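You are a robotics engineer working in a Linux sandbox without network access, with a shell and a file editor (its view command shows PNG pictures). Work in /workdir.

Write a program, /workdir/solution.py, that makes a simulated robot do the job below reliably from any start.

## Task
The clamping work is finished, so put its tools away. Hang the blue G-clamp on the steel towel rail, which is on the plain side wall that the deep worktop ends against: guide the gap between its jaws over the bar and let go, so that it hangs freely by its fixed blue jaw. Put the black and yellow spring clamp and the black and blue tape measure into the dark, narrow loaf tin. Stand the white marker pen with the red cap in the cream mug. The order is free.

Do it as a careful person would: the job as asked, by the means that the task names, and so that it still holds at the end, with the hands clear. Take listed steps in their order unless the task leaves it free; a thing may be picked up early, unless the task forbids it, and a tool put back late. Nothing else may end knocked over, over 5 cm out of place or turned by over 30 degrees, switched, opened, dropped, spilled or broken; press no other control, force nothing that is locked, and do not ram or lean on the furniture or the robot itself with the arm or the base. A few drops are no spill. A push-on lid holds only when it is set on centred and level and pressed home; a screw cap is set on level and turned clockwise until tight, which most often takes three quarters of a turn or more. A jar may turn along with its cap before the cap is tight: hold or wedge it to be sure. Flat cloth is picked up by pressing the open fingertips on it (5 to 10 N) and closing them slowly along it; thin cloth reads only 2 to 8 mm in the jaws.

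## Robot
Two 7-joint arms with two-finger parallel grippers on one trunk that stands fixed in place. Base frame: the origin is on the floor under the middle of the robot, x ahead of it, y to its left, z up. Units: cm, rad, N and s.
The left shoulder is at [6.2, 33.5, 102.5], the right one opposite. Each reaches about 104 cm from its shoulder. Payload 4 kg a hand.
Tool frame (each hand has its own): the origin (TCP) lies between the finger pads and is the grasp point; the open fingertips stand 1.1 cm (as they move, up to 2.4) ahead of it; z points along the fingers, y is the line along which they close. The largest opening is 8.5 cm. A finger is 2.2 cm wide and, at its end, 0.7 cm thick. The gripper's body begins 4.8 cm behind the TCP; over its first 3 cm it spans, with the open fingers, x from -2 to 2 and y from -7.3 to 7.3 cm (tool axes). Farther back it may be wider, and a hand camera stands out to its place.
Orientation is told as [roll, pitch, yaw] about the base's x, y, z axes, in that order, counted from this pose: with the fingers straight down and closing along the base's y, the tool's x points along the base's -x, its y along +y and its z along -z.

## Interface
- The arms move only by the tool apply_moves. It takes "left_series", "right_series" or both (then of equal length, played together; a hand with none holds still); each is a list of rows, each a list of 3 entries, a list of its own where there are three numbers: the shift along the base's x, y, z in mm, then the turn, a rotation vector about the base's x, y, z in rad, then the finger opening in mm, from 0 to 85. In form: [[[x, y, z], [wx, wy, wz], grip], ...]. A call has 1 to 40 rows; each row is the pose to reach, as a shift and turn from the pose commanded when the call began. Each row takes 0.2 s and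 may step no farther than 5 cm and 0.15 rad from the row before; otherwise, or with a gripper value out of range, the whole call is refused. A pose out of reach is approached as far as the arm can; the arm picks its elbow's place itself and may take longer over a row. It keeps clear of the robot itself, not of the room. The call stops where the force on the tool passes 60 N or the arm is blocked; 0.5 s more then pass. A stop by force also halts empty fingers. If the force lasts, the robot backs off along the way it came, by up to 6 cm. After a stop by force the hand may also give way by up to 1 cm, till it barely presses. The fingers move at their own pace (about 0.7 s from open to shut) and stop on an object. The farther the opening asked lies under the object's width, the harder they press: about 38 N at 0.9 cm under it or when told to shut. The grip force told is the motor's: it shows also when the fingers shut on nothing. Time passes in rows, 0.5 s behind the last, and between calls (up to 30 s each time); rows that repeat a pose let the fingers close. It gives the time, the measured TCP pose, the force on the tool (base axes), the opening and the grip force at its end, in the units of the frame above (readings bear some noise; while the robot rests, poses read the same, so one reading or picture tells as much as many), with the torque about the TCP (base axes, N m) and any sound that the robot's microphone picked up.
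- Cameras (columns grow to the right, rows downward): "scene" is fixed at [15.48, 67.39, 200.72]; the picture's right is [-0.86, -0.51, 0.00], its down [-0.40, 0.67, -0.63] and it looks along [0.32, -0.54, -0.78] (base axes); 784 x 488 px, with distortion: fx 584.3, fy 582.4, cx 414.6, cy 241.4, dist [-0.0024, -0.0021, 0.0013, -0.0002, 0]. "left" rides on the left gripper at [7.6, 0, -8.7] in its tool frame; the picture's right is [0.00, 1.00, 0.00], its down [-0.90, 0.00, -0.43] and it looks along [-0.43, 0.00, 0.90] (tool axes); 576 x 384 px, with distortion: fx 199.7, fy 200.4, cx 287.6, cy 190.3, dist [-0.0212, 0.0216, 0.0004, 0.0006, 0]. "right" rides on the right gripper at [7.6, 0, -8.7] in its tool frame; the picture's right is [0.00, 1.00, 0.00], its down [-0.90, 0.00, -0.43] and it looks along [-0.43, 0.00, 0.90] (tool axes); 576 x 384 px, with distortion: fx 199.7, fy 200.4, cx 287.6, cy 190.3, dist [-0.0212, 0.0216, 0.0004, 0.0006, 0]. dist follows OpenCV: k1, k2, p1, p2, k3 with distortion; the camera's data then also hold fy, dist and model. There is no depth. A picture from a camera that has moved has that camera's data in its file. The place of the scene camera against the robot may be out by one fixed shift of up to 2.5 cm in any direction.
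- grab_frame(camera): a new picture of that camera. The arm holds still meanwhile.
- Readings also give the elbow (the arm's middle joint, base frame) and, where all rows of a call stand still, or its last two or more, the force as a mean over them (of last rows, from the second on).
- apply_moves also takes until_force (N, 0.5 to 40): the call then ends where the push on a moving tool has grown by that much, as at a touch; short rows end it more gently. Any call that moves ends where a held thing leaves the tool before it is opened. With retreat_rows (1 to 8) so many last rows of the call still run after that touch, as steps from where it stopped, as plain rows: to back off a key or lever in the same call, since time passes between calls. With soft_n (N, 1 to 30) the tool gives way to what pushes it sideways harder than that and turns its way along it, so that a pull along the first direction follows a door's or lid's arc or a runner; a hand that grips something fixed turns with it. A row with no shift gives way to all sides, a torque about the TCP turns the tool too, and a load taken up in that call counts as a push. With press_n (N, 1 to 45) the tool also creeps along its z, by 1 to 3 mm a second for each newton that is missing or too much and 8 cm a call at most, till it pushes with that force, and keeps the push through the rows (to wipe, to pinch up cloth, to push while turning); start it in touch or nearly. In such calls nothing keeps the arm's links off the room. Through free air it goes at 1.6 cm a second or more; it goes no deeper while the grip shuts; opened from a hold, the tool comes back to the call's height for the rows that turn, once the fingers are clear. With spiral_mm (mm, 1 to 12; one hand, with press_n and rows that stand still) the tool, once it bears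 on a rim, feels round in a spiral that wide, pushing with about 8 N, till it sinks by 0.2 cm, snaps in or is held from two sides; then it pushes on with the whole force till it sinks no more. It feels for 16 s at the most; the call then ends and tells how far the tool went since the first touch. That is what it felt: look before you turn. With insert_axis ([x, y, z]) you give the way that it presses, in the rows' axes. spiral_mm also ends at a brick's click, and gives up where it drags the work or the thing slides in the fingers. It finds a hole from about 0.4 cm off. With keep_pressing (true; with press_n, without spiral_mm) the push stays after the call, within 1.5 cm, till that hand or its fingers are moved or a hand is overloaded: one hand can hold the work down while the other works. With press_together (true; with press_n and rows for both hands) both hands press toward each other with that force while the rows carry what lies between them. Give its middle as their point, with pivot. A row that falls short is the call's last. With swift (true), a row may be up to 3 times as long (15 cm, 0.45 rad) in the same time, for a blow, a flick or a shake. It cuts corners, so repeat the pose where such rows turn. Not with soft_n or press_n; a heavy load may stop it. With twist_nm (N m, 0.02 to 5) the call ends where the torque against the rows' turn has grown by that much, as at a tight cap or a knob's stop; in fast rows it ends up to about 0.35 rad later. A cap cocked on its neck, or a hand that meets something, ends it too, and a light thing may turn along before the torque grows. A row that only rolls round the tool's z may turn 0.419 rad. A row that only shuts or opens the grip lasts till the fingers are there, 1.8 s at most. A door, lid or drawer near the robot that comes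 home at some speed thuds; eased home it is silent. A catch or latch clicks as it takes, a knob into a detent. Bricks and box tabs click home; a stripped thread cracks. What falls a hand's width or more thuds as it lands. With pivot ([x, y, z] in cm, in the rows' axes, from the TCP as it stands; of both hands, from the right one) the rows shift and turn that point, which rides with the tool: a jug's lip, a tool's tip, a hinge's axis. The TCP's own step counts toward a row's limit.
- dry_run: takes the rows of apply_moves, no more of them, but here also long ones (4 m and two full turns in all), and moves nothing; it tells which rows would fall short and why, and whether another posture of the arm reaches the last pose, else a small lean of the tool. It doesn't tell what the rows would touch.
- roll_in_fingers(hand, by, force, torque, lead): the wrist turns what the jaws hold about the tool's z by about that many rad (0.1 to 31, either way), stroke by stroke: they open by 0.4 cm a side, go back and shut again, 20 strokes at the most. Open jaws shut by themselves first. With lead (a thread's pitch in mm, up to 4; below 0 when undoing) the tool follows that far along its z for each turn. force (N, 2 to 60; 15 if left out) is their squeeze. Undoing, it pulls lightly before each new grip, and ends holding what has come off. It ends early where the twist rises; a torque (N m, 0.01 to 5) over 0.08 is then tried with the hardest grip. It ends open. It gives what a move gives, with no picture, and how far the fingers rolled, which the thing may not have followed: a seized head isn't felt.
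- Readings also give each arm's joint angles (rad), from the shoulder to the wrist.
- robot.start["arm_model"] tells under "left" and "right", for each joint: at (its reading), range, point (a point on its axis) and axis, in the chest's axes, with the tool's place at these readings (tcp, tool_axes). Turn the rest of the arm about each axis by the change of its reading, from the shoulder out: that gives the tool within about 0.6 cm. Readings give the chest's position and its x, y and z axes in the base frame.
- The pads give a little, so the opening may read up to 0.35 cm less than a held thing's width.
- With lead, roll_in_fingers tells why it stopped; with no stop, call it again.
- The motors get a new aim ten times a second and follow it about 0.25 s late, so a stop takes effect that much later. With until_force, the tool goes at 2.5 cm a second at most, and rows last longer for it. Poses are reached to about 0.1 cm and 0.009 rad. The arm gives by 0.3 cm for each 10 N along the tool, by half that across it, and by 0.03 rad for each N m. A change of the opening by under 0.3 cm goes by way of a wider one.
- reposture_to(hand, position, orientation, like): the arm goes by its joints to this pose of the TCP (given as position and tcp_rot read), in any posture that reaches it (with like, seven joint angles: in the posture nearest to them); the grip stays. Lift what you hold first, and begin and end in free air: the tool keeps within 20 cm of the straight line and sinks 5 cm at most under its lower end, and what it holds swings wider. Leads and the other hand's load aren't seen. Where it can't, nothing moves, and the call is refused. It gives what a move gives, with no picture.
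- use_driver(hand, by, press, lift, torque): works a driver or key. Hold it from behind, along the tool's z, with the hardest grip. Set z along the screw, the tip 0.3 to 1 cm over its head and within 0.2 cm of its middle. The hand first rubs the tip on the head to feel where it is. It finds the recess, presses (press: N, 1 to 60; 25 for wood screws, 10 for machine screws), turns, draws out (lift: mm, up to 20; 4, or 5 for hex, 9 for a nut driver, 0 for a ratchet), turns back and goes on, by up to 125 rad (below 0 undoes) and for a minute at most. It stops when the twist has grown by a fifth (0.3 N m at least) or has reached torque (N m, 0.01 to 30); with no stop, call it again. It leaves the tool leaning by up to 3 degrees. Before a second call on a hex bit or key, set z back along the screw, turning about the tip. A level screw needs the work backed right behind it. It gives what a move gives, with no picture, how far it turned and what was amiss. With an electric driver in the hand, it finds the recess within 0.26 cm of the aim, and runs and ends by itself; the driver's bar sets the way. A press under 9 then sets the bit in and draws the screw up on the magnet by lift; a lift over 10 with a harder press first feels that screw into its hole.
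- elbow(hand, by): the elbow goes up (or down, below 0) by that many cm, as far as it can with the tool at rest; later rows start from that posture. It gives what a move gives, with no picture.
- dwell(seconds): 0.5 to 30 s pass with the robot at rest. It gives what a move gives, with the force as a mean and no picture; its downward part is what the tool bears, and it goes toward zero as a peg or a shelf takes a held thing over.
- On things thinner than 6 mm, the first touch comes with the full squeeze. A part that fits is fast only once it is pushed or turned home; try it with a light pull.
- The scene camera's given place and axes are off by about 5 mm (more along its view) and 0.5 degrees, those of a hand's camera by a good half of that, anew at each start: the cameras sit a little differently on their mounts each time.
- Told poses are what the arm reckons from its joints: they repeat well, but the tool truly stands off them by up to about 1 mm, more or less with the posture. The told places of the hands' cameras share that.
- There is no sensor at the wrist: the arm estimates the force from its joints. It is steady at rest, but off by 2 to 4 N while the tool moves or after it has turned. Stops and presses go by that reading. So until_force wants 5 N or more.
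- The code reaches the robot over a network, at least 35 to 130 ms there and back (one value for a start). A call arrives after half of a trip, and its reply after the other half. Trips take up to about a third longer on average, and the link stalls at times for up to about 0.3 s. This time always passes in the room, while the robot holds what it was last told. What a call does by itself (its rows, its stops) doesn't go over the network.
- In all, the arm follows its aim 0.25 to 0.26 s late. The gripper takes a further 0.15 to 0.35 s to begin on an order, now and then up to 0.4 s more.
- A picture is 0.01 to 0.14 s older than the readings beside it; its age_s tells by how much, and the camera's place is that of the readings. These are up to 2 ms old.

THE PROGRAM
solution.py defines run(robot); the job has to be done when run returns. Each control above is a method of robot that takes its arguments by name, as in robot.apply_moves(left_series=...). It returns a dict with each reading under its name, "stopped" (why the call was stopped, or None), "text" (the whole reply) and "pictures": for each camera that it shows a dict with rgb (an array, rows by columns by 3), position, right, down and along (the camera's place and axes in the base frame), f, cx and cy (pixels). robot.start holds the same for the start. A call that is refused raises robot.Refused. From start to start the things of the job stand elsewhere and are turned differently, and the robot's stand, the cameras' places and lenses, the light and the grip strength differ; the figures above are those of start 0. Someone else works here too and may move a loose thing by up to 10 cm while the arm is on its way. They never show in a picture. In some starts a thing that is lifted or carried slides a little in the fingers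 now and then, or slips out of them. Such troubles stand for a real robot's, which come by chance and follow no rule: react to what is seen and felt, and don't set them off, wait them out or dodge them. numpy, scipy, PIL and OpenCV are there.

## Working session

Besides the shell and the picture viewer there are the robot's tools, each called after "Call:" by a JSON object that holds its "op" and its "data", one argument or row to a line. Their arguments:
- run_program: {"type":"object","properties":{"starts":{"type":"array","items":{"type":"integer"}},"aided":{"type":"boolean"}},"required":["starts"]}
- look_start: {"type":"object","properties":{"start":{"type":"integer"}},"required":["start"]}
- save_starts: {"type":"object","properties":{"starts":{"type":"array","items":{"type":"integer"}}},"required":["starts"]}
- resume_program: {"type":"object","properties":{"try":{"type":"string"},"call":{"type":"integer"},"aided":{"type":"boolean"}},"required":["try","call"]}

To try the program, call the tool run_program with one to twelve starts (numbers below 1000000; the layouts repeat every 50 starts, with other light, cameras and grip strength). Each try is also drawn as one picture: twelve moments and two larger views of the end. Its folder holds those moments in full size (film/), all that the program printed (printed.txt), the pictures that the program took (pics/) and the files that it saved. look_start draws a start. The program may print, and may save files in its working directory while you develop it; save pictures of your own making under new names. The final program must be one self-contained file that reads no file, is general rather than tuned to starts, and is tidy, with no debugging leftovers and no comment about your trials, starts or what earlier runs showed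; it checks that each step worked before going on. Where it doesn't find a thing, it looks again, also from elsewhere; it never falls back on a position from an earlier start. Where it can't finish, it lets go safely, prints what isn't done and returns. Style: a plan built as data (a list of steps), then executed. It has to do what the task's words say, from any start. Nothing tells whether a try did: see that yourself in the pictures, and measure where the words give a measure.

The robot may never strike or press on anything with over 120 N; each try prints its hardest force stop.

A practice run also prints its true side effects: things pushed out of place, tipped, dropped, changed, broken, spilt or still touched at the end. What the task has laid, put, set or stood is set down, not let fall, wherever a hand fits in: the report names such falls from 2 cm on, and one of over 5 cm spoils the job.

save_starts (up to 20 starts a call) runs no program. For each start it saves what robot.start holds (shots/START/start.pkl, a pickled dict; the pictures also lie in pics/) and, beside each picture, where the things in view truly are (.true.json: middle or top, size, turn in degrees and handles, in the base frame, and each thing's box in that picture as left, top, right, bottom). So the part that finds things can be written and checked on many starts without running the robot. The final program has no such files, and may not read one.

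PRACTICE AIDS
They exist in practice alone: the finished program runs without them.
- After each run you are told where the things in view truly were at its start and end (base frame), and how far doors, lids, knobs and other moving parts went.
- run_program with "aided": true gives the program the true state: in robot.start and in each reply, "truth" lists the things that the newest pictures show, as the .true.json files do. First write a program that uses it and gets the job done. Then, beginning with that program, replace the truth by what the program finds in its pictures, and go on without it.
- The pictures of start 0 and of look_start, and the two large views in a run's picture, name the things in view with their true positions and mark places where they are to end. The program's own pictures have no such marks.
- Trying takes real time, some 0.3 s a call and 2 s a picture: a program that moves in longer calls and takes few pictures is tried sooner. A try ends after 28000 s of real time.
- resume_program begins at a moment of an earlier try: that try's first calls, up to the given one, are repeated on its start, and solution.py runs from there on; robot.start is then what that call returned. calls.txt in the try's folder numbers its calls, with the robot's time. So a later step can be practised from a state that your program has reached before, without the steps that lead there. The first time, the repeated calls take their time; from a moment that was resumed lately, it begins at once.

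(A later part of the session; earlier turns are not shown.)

```bash
cd /workdir && cat src/d_vision.py src/e_rail.py src/f_rig.py
```

```text
# ------------------------------------------------------------------- vision

COLOUR_WEIGHTS = {"blue": 1.0, "yellow": 1.0, "red": 1.0, "red-dot": 1.0, "cream": 1.0,
                  "dark": 0.6, "hollow": 0.6, "shaded": 0.5, "steel": 0.4, "white": 0.3}


class Picture:
    """A camera picture as hue and lightness, with the distance at which the robot blocks each pixel."""

    def __init__(self, data, robot_balls):
        self.eye = np.array(data["position"], float)
        self.axes = np.array([data["right"], data["down"], data["along"]], float).T
        self.focal = np.array([data["f"], data.get("fy", data["f"])])
        self.centre = np.array([data["cx"], data["cy"]])
        self.lens = data.get("dist", np.zeros(5))
        logs = np.log(cv2.GaussianBlur(np.asarray(data["rgb"], np.float32), (0, 0), 0.7) + 6)
        self.light = logs.mean(axis=2)
        hue = logs[..., :2] - logs[..., 1:]
        hue -= np.median(hue[self.light > np.median(self.light)], axis=0)
        self.cover = self._cover(robot_balls)
        self.layers = np.dstack([hue, self.light, self.cover])

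    def _cover(self, balls):
        rows, columns = self.light.shape
        rays = self.rays(np.dstack(np.meshgrid(np.arange(1.5, columns, 4), np.arange(1.5, rows, 4))))
        cover = np.full(rays.shape[:2], 999, np.float32)
        for centre, radius in zip(balls[:, :3] - self.eye, balls[:, 3]):
            distance = np.linalg.norm(centre)
            if distance > radius + 2:
                hit = rays @ centre > np.sqrt(distance ** 2 - radius ** 2)
                cover[hit] = np.minimum(cover[hit], distance - radius)
        return cv2.resize(cover, (columns, rows), interpolation=cv2.INTER_NEAREST)

    def rays(self, pixels):
        plane = (pixels - self.centre) / self.focal
        return unit(plane @ self.axes[:, :2].T + self.axes[:, 2])

    def pixels(self, points):
        local = ((points - self.eye) @ self.axes).astype(np.float32)
        depth = np.maximum(local[..., 2], 1e-3)
        x, y = np.clip(local[..., 0] / depth, -3, 3), np.clip(local[..., 1] / depth, -3, 3)
        k1, k2, p1, p2, k3 = map(float, self.lens)
        r = np.minimum(x * x + y * y, 3.5)
        scale = 1 + r * (k1 + r * (k2 + r * k3))
        u = (x * scale + 2 * p1 * x * y + p2 * (r + 2 * x * x)) * float(self.focal[0]) + float(self.centre[0])
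        v = (y * scale + 2 * p2 * x * y + p1 * (r + 2 * y * y)) * float(self.focal[1]) + float(self.centre[1])
        return np.where(local[..., 2] > 1, u, np.float32(-9)), v

    def sample(self, layers, points):
        """The layers' values where a grid of points appears; zero outside the picture."""
        return cv2.remap(layers, *self.pixels(points), cv2.INTER_LINEAR)


def colour_maps(reddish, yellowish, light, glint, sparkle):
    """How surely each pixel shows each colour, from 0 to 1.

    light is relative to the wider surroundings and glint to the nearest ones; sparkle is fine contrast.
    """
    blue = ramp(-yellowish - 0.5 * reddish, 0.10, 0.30)
    yellow = ramp(yellowish - np.maximum(reddish - 0.2, 0), 0.20, 0.50)
    red = ramp(reddish - 0.7 * np.maximum(yellowish, 0), 0.15, 0.50)
    cream = ramp(yellowish, 0.03, 0.11) * ramp(reddish - 0.4 * yellowish, 0.14, 0.06)
    plain = 1 - np.maximum(np.maximum(blue, yellow), red)
    dark = plain * ramp(light, -0.35, -0.85)
    return {"blue": blue, "yellow": yellow, "red": red, "red-dot": red, "cream": cream,
            "shaded": cream * ramp(light, -0.15, -0.5), "dark": dark, "hollow": dark,
            "white": plain * ramp(glint, 0.0, 0.08), "steel": plain * ramp(sparkle, 0.015, 0.06)}


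@dataclass
class Sighting:
    """match: how well the visible share of the thing has its colours; outline: how well its edges fit."""
    pose: np.ndarray = None
    match: float = 0.0
    visible: float = 0.0
    outline: float = 0.0

    @property
    def merit(self):
        return self.match * self.visible + min(self.match, 0.15) * (1 - self.visible)

    @property
    def rank(self):
        return self.merit + self.outline

    @property
    def likeness(self):
        """How good the match is, however much of the thing shows."""
        return self.match + self.outline / max(self.visible, 0.5)

    def refutes(self, rival):
        """Whether it is clearly the better one, and not merely because the other is hidden."""
        return rival.visible > 0.3 and self.match > rival.match + 0.1 and self.rank > rival.rank + 0.25


class Patch:
    """The part of a picture that falls on a square plane, made ready to compare with one shape."""

    def __init__(self, picture, shape, plane, half, scale, others):
        self.shape, self.plane, self.scale, self.middle = shape, plane, scale, int(half * scale)
        self.to_plane = inverse(plane)
        self.eye = carry(self.to_plane, picture.eye[None])[0]
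        self.offsets = np.arange(-self.middle, self.middle + 1) / scale
        points = plane[:3, 3] + self.offsets[None, :, None] * plane[:3, 0] + self.offsets[:, None, None] * plane[:3, 1]
        reddish, yellowish, light, cover = np.moveaxis(picture.sample(picture.layers, points), -1, 0)
        free = cover > np.linalg.norm(points - picture.eye, axis=-1) + 3
        light = np.where(free, light - np.percentile(light[free], 75), 0) if free.any() else 0 * light
        maps = colour_maps(reddish, yellowish, light, light - self._blur(light, 1.2),
                           self._blur(abs(light - self._blur(light, 0.4)), 0.25))
        shown = np.dstack([maps[colour] for colour in shape.colours]).astype(np.float32)
        telling = np.array([COLOUR_WEIGHTS[colour] == 1 for colour in shape.colours])
        self.known = free[..., None] | (telling & (shown > 0.5))
        for neighbour, pose in others:
            outline = cv2.dilate(self.draw(pose, neighbour).max(axis=2), np.ones((3, 3))) > 0
            nearer = np.linalg.norm(pose[:3, 3] - picture.eye) < np.linalg.norm(plane[:3, 3] - picture.eye) + 4
            if nearer and not (neighbour.walls and neighbour.parts[0].box.at(pose).distance(plane[:3, 3]) < 0):
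                self.known[outline] &= telling & (shown[outline] > 0.5)
            self.known[outline] &= [colour.replace("hollow", "dark") not in neighbour.colours for colour in shape.colours]
        self.shown = np.where(self.known, shown, 0).astype(np.float32)
        self.weights = np.array([COLOUR_WEIGHTS[colour] for colour in shape.colours], np.float32)
        by_light = [colour in ("dark", "hollow") for colour in shape.colours]
        relief = (np.where(by_light, -3 * light[..., None], self.shown) * self.known).astype(np.float32)
        relief -= self._known_mean(relief, 0.6)
        by_contrast = [colour in ("steel", "white") for colour in shape.colours]
        usual = np.maximum(self._known_mean(self.shown, 2.5) * by_contrast, 0.5) if any(by_contrast) else 0.5
        self.gain = (self.known * self.weights * (self.shown - usual + relief)).astype(np.float32)

    def _blur(self, layers, width):
        return cv2.GaussianBlur(layers, (0, 0), width * self.scale).reshape(layers.shape)

    def _known_mean(self, layers, width):
        return self._blur(layers, width) / np.maximum(self._blur(self.known.astype(np.float32), width), 1e-3)

    def draw(self, pose, shape=None):
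        """One layer for each of the shape's colours, set where the camera would see it."""
        shape, local = shape or self.shape, self.to_plane @ pose
        rays = carry(local, shape.corners) - self.eye
        reach = abs(self.eye[2]) / np.maximum(-np.sign(self.eye[2]) * rays[:, 2], 0.5)
        spots = (((self.eye[:2] + rays[:, :2] * reach[:, None]) * self.scale + self.middle) * 16).astype(np.int32)
        canvas = np.zeros((len(self.offsets), len(self.offsets), len(shape.colours)), np.float32)
        for i in np.argsort(-np.linalg.norm(carry(local, shape.middles) - self.eye, axis=1)):
            hull = cv2.convexHull(spots[shape.spans[i]:shape.spans[i + 1]])
            cv2.fillConvexPoly(canvas, hull, shape.paints[i], shift=4)
        return canvas

    def fit(self, pose):
        """Area by which the picture bears a pose out."""
        return float(np.vdot(self.draw(pose), self.gain)) / self.scale ** 2

    def _ring(self, canvas):
        layer = canvas[..., self.shape.colours.index(self.shape.key)]
        inner, outer = (cv2.dilate(layer, cv2.getStructuringElement(cv2.MORPH_ELLIPSE, (size, size)))
                        for size in (2 * int(width * self.scale) + 1 for width in (0.8, 2.8)))
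        return outer - inner

    def judge(self, pose):
        """The sighting of the thing at a pose. A crisp outline makes up for some of the colour that an edge-on view lacks."""
        canvas, key = self.draw(pose), self.shape.colours.index(self.shape.key)
        visible = (canvas * self.known).sum(axis=(0, 1))
        matched = (canvas * self.shown).sum(axis=(0, 1)) / (visible + 0.1 * self.scale ** 2)
        ring = self._ring(canvas) * self.known[..., key]
        spill = (ring * self.shown[..., key]).sum() / (ring.sum() + 1)
        match = min(matched[key], np.average(matched, weights=self.weights * (visible > 0) + 1e-6)) - spill
        areas = canvas.sum(axis=(0, 1)) + 1
        outline = np.vdot(canvas, self.gain) / (areas @ self.weights)
        return Sighting(pose, max(match, min(outline, 1.5 * match)), np.average(visible / areas, weights=self.weights), outline)

    def sweep(self, pose):
        """A rough match for the pose shifted to each pixel of the plane."""
        canvas, key = self.draw(pose), self.shape.colours.index(self.shape.key)
        ring = self._ring(canvas)
        areas = canvas.sum(axis=(0, 1))
        weights = self.weights * (areas > 3 * self.scale ** 2)
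        stencil = canvas / (areas + 1) * weights / (weights.sum() + 0.01)
        stencil[..., key] -= ring / (ring.sum() + 1)
        rows, columns = np.nonzero(stencil.any(axis=2))
        top, left = rows.min(initial=self.middle), columns.min(initial=self.middle)
        stencil = stencil[top:rows.max(initial=self.middle) + 1, left:columns.max(initial=self.middle) + 1]
        shown = np.where(self.known, self.shown, np.float32(0.25))
        return sum(cv2.filter2D(shown[..., i], -1, stencil[..., i], anchor=(int(self.middle - left), int(self.middle - top)))
                   for i in range(len(self.weights)))


def polish(score, pose, frame, freedoms, step=0.7, lever=6.0):
    """Climbs to the best pose nearby; freedoms index the frame's three shifts and three turns."""
    def moved(amounts):
        motion = np.zeros(6)
        motion[freedoms] = amounts
        change = shift(motion[:3])
        change[:3, :3] = cv2.Rodrigues(motion[3:] / lever)[0]
        return frame @ change @ inverse(frame) @ pose

    best = np.zeros(len(freedoms))
    for size in (step, -step / 2):
        simplex = best + size * np.eye(len(best) + 1, len(best), -1)
        best = minimize(lambda amounts: -score(moved(amounts)), best, method="Nelder-Mead",
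                        options={"initial_simplex": simplex, "xatol": 0.06, "fatol": np.inf}).x
    return moved(best)


def close_patch(picture, shape, poses, others):
    """A patch that faces the camera and takes in the thing at a pose, or at each of several."""
    places = carry(poses, shape.centre[None]).reshape(-1, 3)
    middle = places.mean(axis=0)
    half = shape.radius + 4 + np.linalg.norm(places - middle, axis=1).max()
    return Patch(picture, shape, facing(middle, middle - picture.eye, picture.axes[:, 0]), half, min(5.0, 100 / half), others)


def settle(shape, picture, pose, others):
    """Fits a thing that rests on a level surface near a given pose."""
    patch = close_patch(picture, shape, pose, others)
    return patch.judge(polish(patch.fit, pose, shift(pose[:3, 3]), [0, 1, 5]))


def prop_up(shape, picture, sighting, others):
    """The sighting, or a clearly better one in which the thing leans on something, its lowest corner on the worktop."""
    if sighting.visible < 0.5:
        return sighting
    middle = carry(sighting.pose, shape.centre[None])[0]
    patch, sight = close_patch(picture, shape, sighting.pose, others), unit(picture.eye - middle)

    def grounded(pose):
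        return shift(sight * (WORKTOP - carry(pose, shape.corners)[:, 2].min()) / max(sight[2], 0.3)) @ pose

    def score(pose):
        return patch.fit(grounded(pose)) - 2 * np.linalg.norm(pose[2, :3] - sighting.pose[2, :3]) ** 2

    seeds = about(middle, 0.35 * np.array([0 * X, X, -X, Y, -Y])) @ sighting.pose
    best = patch.judge(grounded(max((polish(score, seed, shift(middle), [0, 1, 3, 4, 5]) for seed in seeds), key=score)))
    return best if best.rank > sighting.rank + 0.06 and np.linalg.norm((best.pose - sighting.pose)[2, :3]) > 0.25 else sighting


def guesses(shape, picture, place, reach, others, level):
    """Rough matches (score, pose) for a thing that rests within reach of a place."""
    plane = shift(place[0], place[1], level + carry(shape.rests[0], shape.centre[None])[0, 2])
    patch = Patch(picture, shape, plane, reach + shape.radius + 3, min(2.5, 22 / shape.radius), others)
    if patch.shown[..., shape.colours.index(shape.key)].max() < 0.5:
        return
    yaws = np.radians(np.arange(0, 180 if shape.symmetric else 360, 12))
    poses = np.array([flat(place[0], place[1], yaw, level) @ rest for rest in shape.rests for yaw in yaws])
    scores = np.array([patch.sweep(pose) for pose in poses])
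    xs, ys = np.meshgrid(patch.offsets, patch.offsets)
    scores[:, np.maximum(abs(xs), abs(ys)) > reach] = -9
    for _ in range(5):
        index, row, column = np.unravel_index(scores.argmax(), scores.shape)
        x, y = xs[row, column], ys[row, column]
        yield scores[index, row, column], shift(x, y, 0) @ poses[index]
        alike = apart(poses, poses[index])[1] < 0.7
        scores[alike[:, None, None] & (np.hypot(xs - x, ys - y) < shape.radius / 2)] = -9


def seek(shape, picture, places, reach, others, level=WORKTOP, allowed=lambda place: True):
    """The best match for a thing that rests near one of the places, if anything there has its colour."""
    rough = [guess for place in places for guess in guesses(shape, picture, place, reach, others, level)]
    rough = sorted((guess for guess in rough if allowed(guess[1][:2, 3])), key=lambda guess: -guess[0])
    sightings = [settle(shape, picture, pose, others) for score, pose in rough[:8] if score > rough[0][0] - 0.25]
    return max(sightings, key=lambda sighting: sighting.rank, default=Sighting())


# ------------------------------------------------------------ the towel rail
# Its frame lies in the middle of the bar: x along it, y away from the wall, z up.

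RAIL = "towel rail"
RAIL_HALF, RAIL_DEPTH, RAIL_RADIUS = 20.0, 8.5, 0.75
RAIL_HEIGHTS = WORKTOP + np.arange(16, 24.1, 2.0)
RAIL_LINE = np.array([(x, 0, 0) for x in np.linspace(-19, 19, 13)]
                     + [(x, -y, 0) for x in (-RAIL_HALF, RAIL_HALF) for y in (1.5, 3, 4.5, 6, 7.5)])
RAIL_FLANKS = np.array([(x, y, z) for x in np.linspace(-13, 13, 5) for y, z in ((3, -3), (-3, 3))]
                       + [(x, y, 0) for x in (-27, 27) for y in (0, -3, -6)])


class RailView:
    """A picture's fine edges, to find a thin bar before a plain wall."""

    def __init__(self, picture):
        self.picture = picture
        smooth = cv2.GaussianBlur(picture.light, (0, 0), 0.8)
        slopes = [cv2.Sobel(smooth, cv2.CV_32F, dx, 1 - dx) / 8 for dx in (0, 1)]
        edges = np.hypot(*[slope - cv2.GaussianBlur(slope, (0, 0), 4) for slope in slopes])
        self.free = cv2.erode((picture.cover > 900).astype(np.float32), np.ones((9, 9)))
        grain = np.percentile(edges[self.free > 0], 35)
        self.edges = np.tanh(np.maximum(edges - 1.5 * grain, 0) / 0.02).astype(np.float32)

    def blurred(self, width):
        return np.dstack([cv2.GaussianBlur(self.edges, (0, 0), width) * self.free, self.free])

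    def support(self, layers, poses):
        """For each pose of the rail: edges along it less edges beside it."""
        line, flanks = (self.picture.sample(layers, carry(poses, points)) for points in (RAIL_LINE, RAIL_FLANKS))
        beside = flanks[..., 0].sum(axis=1) / (flanks[..., 1].sum(axis=1) + 0.1)
        return (np.sqrt(line[..., 0]) - np.sqrt(beside)[:, None] * line[..., 1]).mean(axis=1)

    def candidates(self):
        """Poses of the rail that would explain one of the picture's straight edges."""
        light = self.picture.light - cv2.GaussianBlur(self.picture.light, (0, 0), 8)
        segments = cv2.createLineSegmentDetector().detect(np.clip(128 + 500 * light, 0, 255).astype(np.uint8))[0]
        segments = np.zeros((0, 2, 2)) if segments is None else segments.reshape(-1, 2, 2)
        column, row = segments.mean(axis=1).astype(int).T
        segments = segments[(self.free[row, column] > 0) & (np.linalg.norm(segments[:, 0] - segments[:, 1], axis=1) > 15)]
        index, height, slide = combinations(np.arange(len(segments)), RAIL_HEIGHTS, np.arange(-16, 17, 1.6))
        rays, eye = self.picture.rays(segments)[index], self.picture.eye
        travel = (height[:, None] - eye[2]) / rays[..., 2]
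        ends = eye + rays * travel[..., None]
        length, along = np.linalg.norm(ends[:, 1] - ends[:, 0], axis=1), unit(ends[:, 1] - ends[:, 0])
        middle = ends.mean(axis=1) + slide[:, None] * along
        along *= -np.sign((np.cross(Z, along) * middle).sum(axis=1, keepdims=True))
        fits = (travel.min(axis=1) > 15) & (length > 6) & (length / 2 + abs(slide) < RAIL_HALF + 3)
        return shift(middle[fits]) @ turn(Z, np.arctan2(along[fits, 1], along[fits, 0]))


def find_rail(views, free_points):
    """The rail's pose and its support in each view; its wall must leave the free points in the room."""
    poses = np.concatenate([view.candidates() for view in views])
    poses = poses[(np.linalg.norm(poses[:, :2, 3], axis=1) < 135)
                  & (carry(inverse(poses), free_points)[..., 1].min(axis=1) > 0)]
    if not len(poses):
        return None, [0.0]
    rough = [view.blurred(3.0) for view in views]
    scores = np.concatenate([sum(view.support(layers, batch) for view, layers in zip(views, rough))
                             for batch in np.array_split(poses, len(poses) // 20000 + 1)])
    results = []
    for _ in range(4):
        pose = poses[scores.argmax()]
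        scores[np.linalg.norm(poses[:, :3, 3] - pose[:3, 3], axis=1) < 6] = -9
        results.append(fit_rail(views, pose))
    return max(results, key=lambda result: sum(result[1]))


def fit_rail(views, pose):
    """The nearby pose that lies best amid the edges, and its support in each view."""
    layers = [view.blurred(4.0) for view in views]

    def score(pose):
        edges = [view.picture.sample(each, carry(pose[None], RAIL_LINE))[..., 0].mean() for view, each in zip(views, layers)]
        return sum(edges) - abs(pose[2, 3] - np.clip(pose[2, 3], RAIL_HEIGHTS[0], RAIL_HEIGHTS[-1]))

    pose = polish(score, pose, pose, [0, 1, 2, 5], step=1.2, lever=RAIL_HALF)
    return pose, [float(view.support(view.blurred(2.2), pose[None])[0]) for view in views]


# ------------------------------------------------------ working the robot

@dataclass
class Load:
    """A thing in a hand, its pose in the tool's frame, and how far the fingertips reach past where they pinch it."""
    name: str
    pose: np.ndarray
    bite: float


class Dropped(Setback):
    def __init__(self, name, pose):
        super().__init__(f"the {name} left the fingers")
        self.name, self.pose = name, pose


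class Rig:
    """The robot's controls and readings, in poses and centimetres."""

    def __init__(self, robot):
        self.robot, self.readings = robot, dict(robot.start)
        chest = np.array(robot.start["chest position"], float)
        self.arms = {hand: Arm(robot.start["arm_model"][hand], chest) for hand in HANDS}
        self.grips = {hand: WIDE_OPEN for hand in HANDS}
        self.loads = {}
        self.scene_shift = np.zeros(3)

    def tool(self, hand):
        pose = shift(self.readings[f"{hand}_position"])
        pose[:3, :3] = Rotation.from_euler("xyz", self.readings[f"{hand}_tcp_rot"]).as_matrix()
        return pose @ FINGERS_DOWN

    def joints(self, hand):
        return np.array(self.readings[f"{hand}_joint angles"], float)

    def opening(self, hand):
        return float(np.clip(self.readings[f"{hand}_gripper_width"], 0, WIDE_OPEN))

    def force(self, hand):
        return np.array(self.readings[f"{hand}_ft_force"], float)

    def held(self, hand):
        return self.tool(hand) @ self.loads[hand].pose

    def weight(self, hand):
        return SHAPES[self.loads[hand].name].weight if hand in self.loads else 0.0

    def burden(self, hand):
        """Balls around a hand and what it holds, in the tool's frame."""
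        load = self.loads.get(hand)
        held = [carry_balls(load.pose, SHAPES[load.name].balls)] if load else []
        return np.vstack([hand_balls(self.opening(hand))] + held)

    def cluster(self, hand):
        """The room that an arm takes up, with its hand and load."""
        return Cluster(np.vstack([self.arms[hand].balls(self.joints(hand)), carry_balls(self.tool(hand), self.burden(hand))]))

    def look(self, camera, masking_loads=False):
        """A new picture, in which the robot, and if wished what it holds, is marked as blocking the view."""
        data = dict(self.robot.grab_frame(camera=camera)["pictures"][camera])
        if camera == "scene":
            data["position"] = data["position"] + self.scene_shift
        balls = [self.arms[hand].balls(self.joints(hand)) for hand in HANDS]
        balls += [carry_balls(self.tool(hand), hand_outline(self.opening(hand))) for hand in HANDS]
        if masking_loads:
            balls += [carry_balls(self.held(hand), SHAPES[load.name].balls + [0, 0, 0, 0.7]) for hand, load in self.loads.items()]
        return Picture(data, np.vstack(balls))

    def _call(self, control, **arguments):
        """Uses a control and tells whether it was stopped; notices a load that is gone."""
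        try:
            reply = getattr(self.robot, control)(**arguments)
        except self.robot.Refused as refusal:
            raise Refusal(f"the robot refused a move ({refusal})") from refusal
        self.readings.update(reply)
        if reply["stopped"] and self.loads:
            self.readings.update(self.robot.dwell(seconds=0.8))
        for hand, load in list(self.loads.items()):
            if self.opening(hand) < 0.6:
                pose = self.held(hand)
                del self.loads[hand]
                self.set_grip(hand, 2.0)
                raise Dropped(load.name, pose)
        return bool(reply["stopped"])

    def set_grip(self, hand, opening):
        if opening != self.grips[hand]:
            self.grips[hand] = opening
            self._call("apply_moves", **{f"{hand}_series": [[[0, 0, 0], [0, 0, 0], 10 * opening]] * 2})

    def slide(self, hand, poses, step=2.0, touch=None):
        """Moves in straight lines through the poses and tells whether a touch of so many newtons ended it."""
        start = self.tool(hand)
        way = np.concatenate([between(a, b, step, 0.08) for a, b in zip([start, *poses], poses)])
        offsets, vectors = twist(start, way)
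        rows = [[(10 * offset).tolist(), vector.tolist(), 10 * self.grips[hand]] for offset, vector in zip(offsets, vectors)]
        stopped = self._call("apply_moves", **{f"{hand}_series": rows}, **({"until_force": touch} if touch else {}))
        if not (stopped and touch):
            self._expect(hand, poses[-1])
        return stopped

    def swing(self, hand, postures, end):
        """Goes by the joints through the postures, in pieces short enough to keep to the checked way."""
        arm, way = self.arms[hand], []
        for a, b in zip(postures, postures[1:]):
            distance = apart(*arm.chain(np.array([a, b]))[2])[0]
            way += list(np.linspace(a, b, 2 + int(max(abs(b - a).max() / 1.0, distance / 30)))[1:])
        while way:
            origin, posture = self.tool(hand), self.joints(hand)
            pose = arm.chain(way[0])[2] if way[1:] else end
            try:
                if self._reposture(hand, pose, way[0]):
                    self._reposture(hand, origin, posture)
                    raise Setback(f"the {hand} arm was stopped on its way and went back")
            except Refusal:
                if abs(way[0] - posture).max() > 0.15:
                    way.insert(0, (posture + way[0]) / 2)
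                    continue
                self.slide(hand, [pose])
            self._expect(hand, pose)
            del way[0]

    def _reposture(self, hand, pose, posture):
        m = pose @ FINGERS_DOWN
        angles = [np.arctan2(m[2, 1], m[2, 2]), np.arctan2(-m[2, 0], np.hypot(m[0, 0], m[1, 0])), yaw_of(m)]
        return self._call("reposture_to", hand=hand, position=pose[:3, 3].tolist(),
                          orientation=[float(angle) for angle in angles], like=posture.tolist())

    def _expect(self, hand, pose):
        """Makes sure that a hand is at a pose, giving it a moment to settle."""
        for _ in range(3):
            distance, angle = apart(self.tool(hand), pose)
            if distance < 1.2 and angle < 0.1:
                return
            self._call("dwell", seconds=0.8)
        raise Blocked(f"the {hand} hand ended {distance:.1f} cm and {angle:.2f} rad off its aim")
```

```bash
cd /workdir && cat -n src/g_scene.py | sed 's/^ *//' ; cat src/i_eyes.py
```

```text
1	
2	
3	# ------------------------------------- what is where, and where it shall go
4	
5	SPARE_PLACE = "worktop"
6	WITHIN_REACH = np.array([(x, y) for x in (15, 45, 75, 105) for y in range(-105, 106, 30)
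7	                         if 15 < np.hypot(x - 6, abs(y) - 33) < 100], float)
8	TIN_FLOOR, MUG_FLOOR, MUG_RIM = 0.4, 0.7, 9.5
9	SEAT = np.array([7.0, 1.0, 0])
10	GAP_MIDDLE = 5.3
11	# How far from the middle of the mug the pen passes its rim, and how it leans.
12	PEN_STANCES = [(0.5, 0.0), (1.5, 0.0), (2.5, 0.14), (2.5, 0.28), (2.5, 0.4), (2.5, 0.52)]
13	
14	
15	@dataclass
16	class Goals:
17	    """Ways for a held thing, four poses each, that end where it is let go; and what each costs."""
18	    ways: np.ndarray
19	    costs: np.ndarray
20	
21	
22	def lowered(poses, costs, heights):
23	    return Goals(shift(np.array(heights)[:, None] * Z) @ poses[:, None], costs)
24	
25	
26	class Scene:
27	    """What is believed about the room. Poses are those of the things that no hand holds.
28	
29	    A doubted thing needs a new look before it is relied on; an unproven one may yet turn out to be something else.
30	    """
31	
32	    def __init__(self):
33	        self.poses, self.homes, self.last_seen, self.taken_from = {}, {}, {}, {}
34	        self.rail = self.bench = self.lane = self.length = None
35	        self.doubted, self.unproven, self.decoys = {RAIL}, {}, []
36	
37	    def others(self, name):
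38	        """Shapes and poses of all but a thing and its contents."""
39	        return [(SHAPES[each], pose) for each, pose in self.poses.items() if name not in (each, self.homes.get(each, ""))]
40	
41	    def move(self, name, pose):
42	        """Notes where a thing rests; what has been put into it goes along."""
43	        old = self.poses.get(name, pose)
44	        if SHAPES[name].symmetric and old[:3, 0] @ pose[:3, 0] < 0:
45	            pose = pose @ turn(Z, np.pi)
46	        for each in [each for each, home in self.homes.items() if home == name]:
47	            self.poses[each] = pose @ inverse(old) @ self.poses[each]
48	        self.poses[name] = pose
49	        if name not in self.unproven:
50	            self.last_seen[name] = pose
51	
52	    def find(self, name, pose):
53	        """Notes a sighting of a missing thing, which is unproven unless the thing was last seen near there."""
54	        self.doubted.add(name)
55	        if not self.is_familiar(name, pose[:2, 3]):
56	            self.unproven[name] = pose
57	        self.move(name, pose)
58	
59	    def prove(self, name):
60	        self.unproven.pop(name, None)
61	        self.doubted.discard(name)
62	        self.last_seen[name] = self.poses[name]
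63	
64	    def is_familiar(self, name, place):
65	        return name in self.last_seen and np.linalg.norm(self.last_seen[name][:2, 3] - place) < 20
66	
67	    def lies_in(self, name, home):
68	        """Whether a thing that is thought to rest on the worktop is within the walls of its home."""
69	        return home in SHAPES and SHAPES[home].parts[0].box.at(self.poses[home]).distance(self.poses[name][:3, 3] + Z) < 0
70	
71	    def forget(self, name):
72	        """Takes a thing for missing; if it was unproven, its first and last place are taken for those of look-alikes."""
73	        if name in self.unproven:
74	            self.decoys += [self.unproven.pop(name)[:2, 3], self.poses[name][:2, 3]]
75	        self.poses.pop(name, None)
76	        self.homes.pop(name, None)
77	
78	    def solids(self, but=None):
79	        return [solid for shape, pose in self.others(but) for solid in shape.solids(pose)]
80	
81	    def outline_bench(self):
82	        """Sets the bench's frame (on the worktop, level with the foremost thing, x to the back) and the free lane in it.
83	
84	        The worktop is known to reach as far from the rail as things rest on it.
85	        """
86	        resting = [pose[:3, 3] for pose in {**self.poses, **self.taken_from}.values() if pose[2, 3] < WORKTOP + 4]
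87	        places = carry(inverse(self.rail), np.array(resting or [80 * X]))
88	        depths, lengths, _ = places[abs(places[:, 0] - np.sort(places[:, 0])[len(places) // 2]) < 17].T
89	        foremost = depths[abs(depths).argmin()]
90	        self.bench = self.rail @ shift(foremost, 0, WORKTOP - self.rail[2, 3]) @ turn(Z, 0 if foremost > 0 else np.pi)
91	        self.lane, self.length = abs(depths.mean() - foremost) - 1, lengths.max()
92	
93	    def fittings(self):
94	        """The wall and the rail."""
95	        if self.rail is None:
96	            return []
97	        parts = [rod("", (-RAIL_HALF, 0, 0), (RAIL_HALF, 0, 0), 2 * RAIL_RADIUS)]
98	        parts += [rod("", (x, RAIL_RADIUS, 0), (x, -RAIL_DEPTH, 0), 2.4 * RAIL_RADIUS) for x in (-RAIL_HALF, RAIL_HALF)]
99	        return [box.at(self.rail) for box in [Box(shift(0, -RAIL_DEPTH - 50, 0), (300, 50, 300))] + [part.box for part in parts]]
100	
101	    def room(self):
102	        """All that is fixed, with a rising allowance for whatever stands at the back of the worktop."""
103	        solids = TRUNK + self.fittings() + [Box(shift(0, 0, WORKTOP - 50), (300, 300, 50)), Box(shift(-75, 0, 100), (50, 300, 200))]
104	        if self.bench is not None:
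105	            solids += [Box(self.bench @ shift(74, 0, 0), (50, 300, 5)),
106	                       Box(self.bench @ shift(27, 0, 5) @ turn(Y, -np.pi / 4) @ shift(0, 0, -50), (300, 300, 50))]
107	        return solids
108	
109	    def no_fly(self):
110	        """The layer over the worktop in which loose things may stand."""
111	        if self.bench is None:
112	            return Box(shift(0, 0, WORKTOP), (300, 300, 10.5))
113	        return Box(self.bench @ shift(90, 0, 0), (100, 300, 10.5))
114	
115	    def exposure(self, poses, caution=0):
116	        """How badly a thing would fall from each pose, from 0 low over the worktop to 1 high up or over the floor."""
117	        bench = shift(45, 0, WORKTOP) if self.bench is None else self.bench
118	        depth, _, height = np.moveaxis((inverse(bench) @ poses)[..., :3, 3], -1, 0)
119	        return np.maximum(ramp(depth, 1 + caution, -4), ramp(height, 30 - 1.5 * caution, 50))
120	
121	    def inward(self, name):
122	        """The shift that takes a thing away from the worktop's edge as far as there is room for it."""
123	        if self.bench is None:
124	            return np.zeros(3)
125	        poses = shift(np.arange(1, 6)[:, None] * self.bench[:3, 0]) @ self.poses[name]
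126	        useful = (clearance(poses, SHAPES[name].balls, self.solids(name)) > 0) & ((inverse(self.bench) @ poses)[:, 0, 3] < 9)
127	        return np.cumprod(useful).sum() * self.bench[:3, 0]
128	
129	    def sliding(self, name, offsets, yaws):
130	        """Motions that slide a thing about its balance point in five stages, and their costs.
131	
132	        It must keep off the edges, the back of the worktop and other things.
133	        """
134	        pose, shape, solids = self.poses[name], SHAPES[name], self.solids(name) + self.fittings()
135	        balance, shares = (pose @ shift(shape.balance))[:3, 3], np.linspace(0.2, 1, 5)
136	        motions = shift(balance + shares[:, None] * offsets[:, None]) @ turn(Z, shares * yaws[:, None]) @ shift(-balance)
137	        start, end = ((inverse(self.bench) @ each)[..., 0, 3] - self.lane for each in (pose, motions[:, -1] @ pose))
138	        lengths = (inverse(self.rail) @ motions[:, -1] @ pose)[:, 1, 3]
139	        fair = (end > min(start, -3)) & (end < max(start, 4)) & (lengths < self.length - 1)
140	        room = np.full(len(end), -1.0)
141	        room[fair] = clearance(motions[fair] @ pose, shape.balls, solids).min(axis=1)
142	        free = room > np.clip(clearance(pose, shape.balls, solids), 0, 2)
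143	        return motions, np.where(free, 0.04 * end ** 2 + 0.1 * (6 - room) ** 2, np.inf)
144	
145	    def is_plausible(self, place):
146	        """Whether a place is on the worktop, within reach and not taken by a look-alike."""
147	        if np.hypot(place[0] - 6, abs(place[1]) - 33) > 110 or any(np.linalg.norm(place - decoy) < 7 for decoy in self.decoys):
148	            return False
149	        return self.bench is None or (inverse(self.bench) @ shift(*place, WORKTOP))[0, 3] > -16
150	
151	    def search_places(self, name):
152	        """Where to look for a missing thing, beginning where it was last seen or else among the other things."""
153	        known = [self.last_seen[name]] if name in self.last_seen else list(self.poses.values())
154	        origin = np.mean([pose[:2, 3] for pose in known] or [(60, 0)], axis=0)
155	        return sorted([origin, *WITHIN_REACH], key=lambda place: (not self.is_plausible(place), np.linalg.norm(place - origin)))
156	
157	    def landmarks(self, name):
158	        """Points that a camera should take in to see a thing or the rail."""
159	        if name == RAIL:
160	            return carry(self.rail, RAIL_LINE[::2])
161	        corners = SHAPES[name].corners
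162	        return carry(self.poses[name], corners[::len(corners) // 14 | 1])
163	
164	    def goals(self, name, home):
165	        return {RAIL: self._on_rail, TIN: self._in_tin, MUG: self._in_mug, SPARE_PLACE: self._set_aside}[home](name)
166	
167	    def settled_poses(self, name, home):
168	        """Poses in which a thing may have come to rest on the rail or in the mug."""
169	        if home == RAIL:
170	            along, skew, seat = combinations(np.arange(-18, 18.1, 0.75), np.radians(np.arange(-50, 51, 20)), [-1.5, 0, 1])
171	            hooks = SEAT + seat[:, None] * Y
172	            swing = np.arctan2(*(hooks - SHAPES[name].balance)[:, 1::-1].T)
173	            return self.rail @ shift(along[:, None] * X) @ turn(Z, skew) @ turn(Y, -np.pi / 2) @ turn(Z, -swing) @ shift(-hooks)
174	        yaw, (out, lean) = np.radians(np.arange(0, 360, 15))[:, None], np.array(PEN_STANCES).T
175	        rim = shift(self.poses[MUG][:3, 3]) @ turn(Z, yaw) @ shift(out[:, None] * X + MUG_RIM * Z) @ turn(Y, lean - np.pi / 2)
176	        return (rim @ shift((6.7 - (MUG_RIM - MUG_FLOOR) / np.cos(lean))[:, None] * X)).reshape(-1, 4, 4)
177	
178	    def _on_rail(self, name):
179	        """The gap between the jaws passes level over the bar, and then the fixed jaw comes down on it."""
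180	        along, skew, tip, lean = combinations([-15, -11, -6, 0, 6, 11, 15], np.radians([-35, -25, -12, 0, 12, 25, 35]),
181	                                              np.radians([-4, 4, 14]), np.radians([-20, -10, 0, 10, 20]))
182	        seats = SEAT - (1 / np.cos(skew) - 1)[:, None] * 1.2 * Y
183	        seated = shift(along[:, None] * X) @ turn(Y, lean) @ turn(X, tip) @ turn(Z, skew) @ turn(Y, -np.pi / 2) @ shift(-seats)
184	        lift = SEAT[0] - GAP_MIDDLE
185	        offsets = np.array([(0, 10.5, lift), (0, 7, lift), (0, 0, lift), (0, 0, 0)])
186	        ways = self.rail @ shift(along[:, None, None] * X) @ turn(X, tip)[:, None] @ shift(offsets) @ turn(X, -tip)[:, None]
187	        costs = (along / 18) ** 2 + 2 * skew ** 2 + 6 * skew ** 4 + 3 * abs(tip - 0.07) + 2 * abs(lean) + 6 * lean ** 2
188	        return Goals(ways @ shift(-along[:, None, None] * X) @ seated[:, None], costs)
189	
190	    def _in_mug(self, name):
191	        """The pen goes in cap up, foot first."""
192	        leans = np.radians([-20, -10, 0, 10, 20])
193	        yaw, a, b = combinations(np.radians(np.arange(0, 360, 15)), leans[1:-1], leans)
194	        poses = turn(Z, yaw) @ turn(X, a) @ turn(Y, b - np.pi / 2) @ shift(2.3 * X)
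195	        poses[:, 2, 3] += MUG_FLOOR - carry(poses, SHAPES[name].corners)[..., 2].min(axis=1)
196	        return lowered(shift(self.poses[MUG][:3, 3]) @ poses, 1.5 * abs(a) + 6 * b ** 2, [12, MUG_RIM, 5, 0])
197	
198	    def _tilted(self, shape, yaws):
199	        """The resting attitudes with the tilts that a far reach calls for, and their resting heights."""
200	        rest, yaw, a, b = combinations(range(len(shape.rests)), yaws, np.radians(np.arange(-45, 46, 9)), np.radians(np.arange(-24, 25, 12)))
201	        attitudes = np.array(shape.rests)[rest]
202	        heights = attitudes[:, 2, 3].copy()
203	        attitudes[:, 2, 3] = 0
204	        return turn(X, a) @ turn(Y, b) @ turn(Z, yaw) @ attitudes, heights, 0.8 * np.hypot(a, b)
205	
206	    def _set_aside(self, name):
207	        shape = SHAPES[name]
208	        poses, heights, costs = self._tilted(shape, np.radians(np.arange(0, 360, 30)))
209	        poses[:, 2, 3] = -carry(poses, shape.corners)[..., 2].min(axis=1)
210	        costs = costs + 0.6 * (poses[:, 2, 3] - heights)
211	        index, x, y = combinations(np.argsort(costs)[:300], [-4, 0, 4], [-4, 0, 4])
212	        poses = shift(*self.taken_from[name][:2, 3], WORKTOP) @ shift(np.c_[x, y, 0 * x]) @ poses[index]
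213	        free = clearance(poses, shape.balls, self.solids(name)) > 0.5
214	        return lowered(poses[free], (costs[index] + 0.15 * np.hypot(x, y))[free], [12, 8, 4.5, 0])
215	
216	    def _tin_relief(self, scale):
217	        """Heights of the tin's floor, walls and contents on a grid about its middle."""
218	        x, y = np.meshgrid(np.arange(-20 * scale, 20 * scale) / scale, np.arange(-20 * scale, 20 * scale) / scale)
219	        relief = (TIN_FLOOR + 6.2 * np.maximum(np.maximum(abs(x) - 10.5, abs(y) - 4.6), 0)).astype(np.float32)
220	        for name in [name for name, home in self.homes.items() if home == TIN]:
221	            corners, layer = carry(inverse(self.poses[TIN]) @ self.poses[name], SHAPES[name].corners), np.zeros_like(relief)
222	            cv2.fillConvexPoly(layer, cv2.convexHull(((corners[:, :2] + 20) * scale).astype(np.int32)), corners[:, 2].max())
223	            relief = np.maximum(relief, layer)
224	        return relief
225	
226	    def _in_tin(self, name, scale=5):
227	        """The thing is lowered onto the relief; low, roomy places near an end of the tin cost least."""
228	        shape, relief = SHAPES[name], self._tin_relief(scale)
229	        attitudes, heights, tilts = self._tilted(shape, np.arange(4) * np.pi / 2)
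230	        x, y = combinations(np.arange(-8.8, 8.9, 0.8), np.arange(-2.4, 2.5, 0.6))
231	        widened = cv2.dilate(relief, np.ones((7, 7)))
232	        poses, costs = [], []
233	        for attitude, height, tilt in zip(attitudes, heights, tilts):
234	            points = carry(attitude, shape.corners)
235	            columns, rows = (np.round((points[:, i] + offset[:, None] + 20) * scale).astype(int) for i, offset in enumerate((x, y)))
236	            z, roomy_z = ((levels[rows, columns] - points[:, 2]).max(axis=1) for levels in (relief, widened))
237	            drop = z - TIN_FLOOR - height
238	            cost = tilt + (0.6 + 0.3 * drop) * drop + 0.15 * (roomy_z - z) + 0.15 * np.maximum(10.3 - abs(x) - abs(points[:, 0]).max(), 0)
239	            for i in np.argsort(cost)[:40]:
240	                for above in (0, 1, 2, 3):
241	                    if drop[i] + above < 4.4 and cost[i] < 7:
242	                        poses.append(shift(x[i], y[i], z[i] + above) @ attitude)
243	                        costs.append(cost[i] + (0.8 + 0.25 * above) * above)
244	        return lowered(self.poses[TIN] @ np.reshape(poses, (-1, 4, 4)), np.array(costs), [12, 8, 4.5, 0])


# ------------------------------------------------------------ keeping watch

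SEEK_ORDER = [G_CLAMP, MUG, SPRING_CLAMP, TAPE, TIN, MARKER]
SURE = 0.45
LIKELY, UNMISTAKABLE = 0.92, 1.22
CLEAR_LEAD = 0.35
NEAREST_LOOK = {TIN: 23.0}


class Eyes:
    """Brings the scene and the loads up to date from pictures."""

    def __init__(self, rig, scene):
        self.rig, self.scene = rig, scene
        self.rail_views = []

    def others(self, name):
        held = [(SHAPES[load.name], self.rig.held(hand)) for hand, load in self.rig.loads.items() if load.name != name]
        return self.scene.others(name) + held

    def expected(self, name, picture):
        """How well a picture bears out the pose in which a thing is thought to rest."""
        pose = self.scene.poses[name]
        return close_patch(picture, SHAPES[name], pose, self.others(name)).judge(pose)

    def spot(self, name, picture, lead=0.05):
        """The match for a resting thing where it is thought to be, unless one nearby is better by the lead."""
        shape, pose, others = SHAPES[name], self.scene.poses[name], self.others(name)
        there, near = settle(shape, picture, pose, others), seek(shape, picture, [pose[:2, 3]], 13, others)
        if name in self.scene.taken_from and name not in self.scene.unproven:
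            there, near = (prop_up(shape, picture, each, others) for each in (there, near))
        merely_cut_off = 0.3 < there.visible < near.visible - 0.15 and there.match > near.match
        return near if near.pose is not None and near.rank > there.rank + lead and not merely_cut_off else there

    def scan(self, picture, places):
        """Seeks the things that are missing around the places, and fits them again among their neighbours."""
        held = [load.name for load in self.rig.loads.values()]
        missing = [name for name in SEEK_ORDER if name not in self.scene.poses and name not in held]
        for name in missing * 2:
            if name in self.scene.poses:
                sighting = settle(SHAPES[name], picture, self.scene.poses[name], self.others(name))
            else:
                sighting = seek(SHAPES[name], picture, places, 16, self.others(name), allowed=self.scene.is_plausible)
            if sighting.merit > SURE:
                self.scene.find(name, sighting.pose)

    def refresh(self, picture, reach=50, whole=0.85):
        """Fixes the loose things that a hand's camera sees whole and from above, and tells their names.

        whole is the share that has to show of a thing in doubt. A poorer view counts only where it shows that a thing has been moved.
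        """
        fixed = []
        for name in [name for name in SEEK_ORDER if name in self.scene.poses and name not in self.scene.homes]:
            pose = self.scene.poses[name]
            line = picture.eye - carry(pose, SHAPES[name].centre[None])[0]
            if not NEAREST_LOOK.get(name, 0) < np.linalg.norm(line) < reach:
                continue
            sighting, needed = self.spot(name, picture), whole if name in self.scene.doubted else 0.96
            if sighting.merit < SURE:
                continue
            moved = displacement(SHAPES[name], pose, sighting.pose) > 3 and sighting.refutes(self.expected(name, picture))
            if sighting.visible > needed and unit(line)[2] > 0.74:
                self.scene.move(name, sighting.pose)
                if name not in self.scene.unproven or sighting.likeness > UNMISTAKABLE:
                    self.scene.prove(name)
                fixed.append(name)
            elif moved:
                self.scene.move(name, sighting.pose)
                self.scene.doubted.add(name)
        return fixed

    def is_genuine(self, name, pictures):
        """Whether views from different sides agree on what rests at a place, as they would not for a look-alike."""
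        shape, pose = SHAPES[name], self.scene.poses[name]
        sightings = [settle(shape, picture, pose, self.others(name)) for picture in pictures]
        sightings = [each if displacement(shape, pose, each.pose) < 3 else self.expected(name, picture)
                     for each, picture in zip(sightings, pictures)]
        return np.mean([each.likeness for each in sightings if each.visible > 0.5] or [0]) > LIKELY

    def confirm(self, name, pictures, tolerance):
        """Whether a resting thing is where it is thought to be; None if no picture shows that place well."""
        pose = self.scene.poses[name]
        views = [(self.expected(name, picture), picture) for picture in pictures
                 if np.linalg.norm(picture.eye - pose[:3, 3]) > NEAREST_LOOK.get(name, 0)]
        expected, picture = max(views, key=lambda view: view[0].visible, default=(Sighting(), None))
        if expected.visible < 0.55:
            return None
        sighting = self.spot(name, picture, CLEAR_LEAD)
        offset = (sighting.pose - pose)[:3, 3]
        across = np.linalg.norm(np.cross(offset, unit(picture.eye - pose[:3, 3])))
        stays = max(across, np.linalg.norm(offset) / 2.5) < tolerance or sighting.rank < expected.rank + 0.1
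        return bool(stays and sighting.match > 0.3)

    def fit_load(self, hand, pictures):
        """Finds how a held thing sits in the fingers. It can slide and turn between the pads; a heavy one can also twist them."""
        load, tool = self.rig.loads[hand], self.rig.tool(hand)
        shape, believed = SHAPES[load.name], self.rig.held(hand)
        pads = tool @ shift(0, 0, fingertip(self.rig.opening(hand)) - 0.8)
        turns, freedoms = turn(Y, np.radians([0, -15, 15, -35, 35, -60, 60, -90, 90])), [0, 2, 4]
        if shape.weight > 3:
            turns, freedoms = np.concatenate([turns, turn(X, np.radians([-20, 20, -45, 45, -80, 80]))]), [0, 2, 4, 3, 5]
        seeds = pads @ turns @ inverse(pads) @ believed
        patches = [close_patch(picture, shape, seeds[:3], self.others(load.name)) for picture in pictures]

        def score(pose):
            slip, angle = apart(inverse(pads) @ pose @ inverse(believed) @ pads, np.eye(4))
            return sum(patch.fit(pose) for patch in patches) - shape.radius * (0.08 * slip ** 2 + 0.5 * angle ** 2)

        fits = np.array([polish(score, seed, pads, freedoms[:4]) for seed in seeds] + [believed])
        room = clearance(fits, shape.balls, [Cluster(carry_balls(tool, HAND_BODY))])
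        pose = max(fits[room > min(room[-1], 0) - 1.5], key=score)
        pose = polish(score, pose, pads, freedoms, step=0.4)
        if score(pose) > score(believed) + 0.1 * shape.radius:
            load.pose = inverse(tool) @ pose

    def add_rail_view(self, picture, afresh):
        """Fits the rail to this and the earlier views, and tells whether this one bears it out."""
        views = self.rail_views + [RailView(picture)]
        results = [fit_rail(views, self.scene.rail)] if self.scene.rail is not None else []
        if afresh:
            joints = [self.rig.arms[hand].chain(self.rig.joints(hand))[0] for hand in HANDS]
            results.append(find_rail(views, np.vstack(joints + [pose[:3, 3] for pose in self.scene.poses.values()])))
        pose, supports = max(results, key=lambda result: sum(result[1]))
        if supports[-1] > SURE:
            near = [view for view in views if np.linalg.norm(view.picture.eye - pose[:3, 3]) < 75]
            self.rail_views = near[-4:] if len(near) > 1 else views
            self.scene.rail = pose
            self.scene.outline_bench()
        return supports[-1] > SURE

    def at_home(self, name, home, picture):
        """Whether a picture shows the thing at home; if so, its pose there is noted."""
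        self.refresh(picture)
        shape, others = SHAPES[name], self.others(name)
        if home == TIN:
            sighting = seek(shape, picture, [self.scene.poses[TIN][:2, 3]], 10, others, WORKTOP + TIN_FLOOR)
            tin = SHAPES[TIN].parts[0].box.at(self.scene.poses[TIN])
            inside = sighting.pose is not None and tin.distance(carry(sighting.pose, shape.middles)).max() < 1
        else:
            seeds = self.scene.settled_poses(name, home)
            patch = close_patch(picture, shape, seeds, others)
            seed = max(seeds, key=patch.fit)
            patch = close_patch(picture, shape, seed, others)
            sighting = patch.judge(polish(lambda pose: patch.fit(pose) - 0.2 * displacement(shape, seed, pose) ** 2,
                                          seed, seed, list(range(6)), step=0.4))
            inside = displacement(shape, seed, sighting.pose) < 4
        if not (inside and sighting.merit > 0.25):
            return False
        self.scene.poses[name], self.scene.homes[name] = sighting.pose, home
        return True
```

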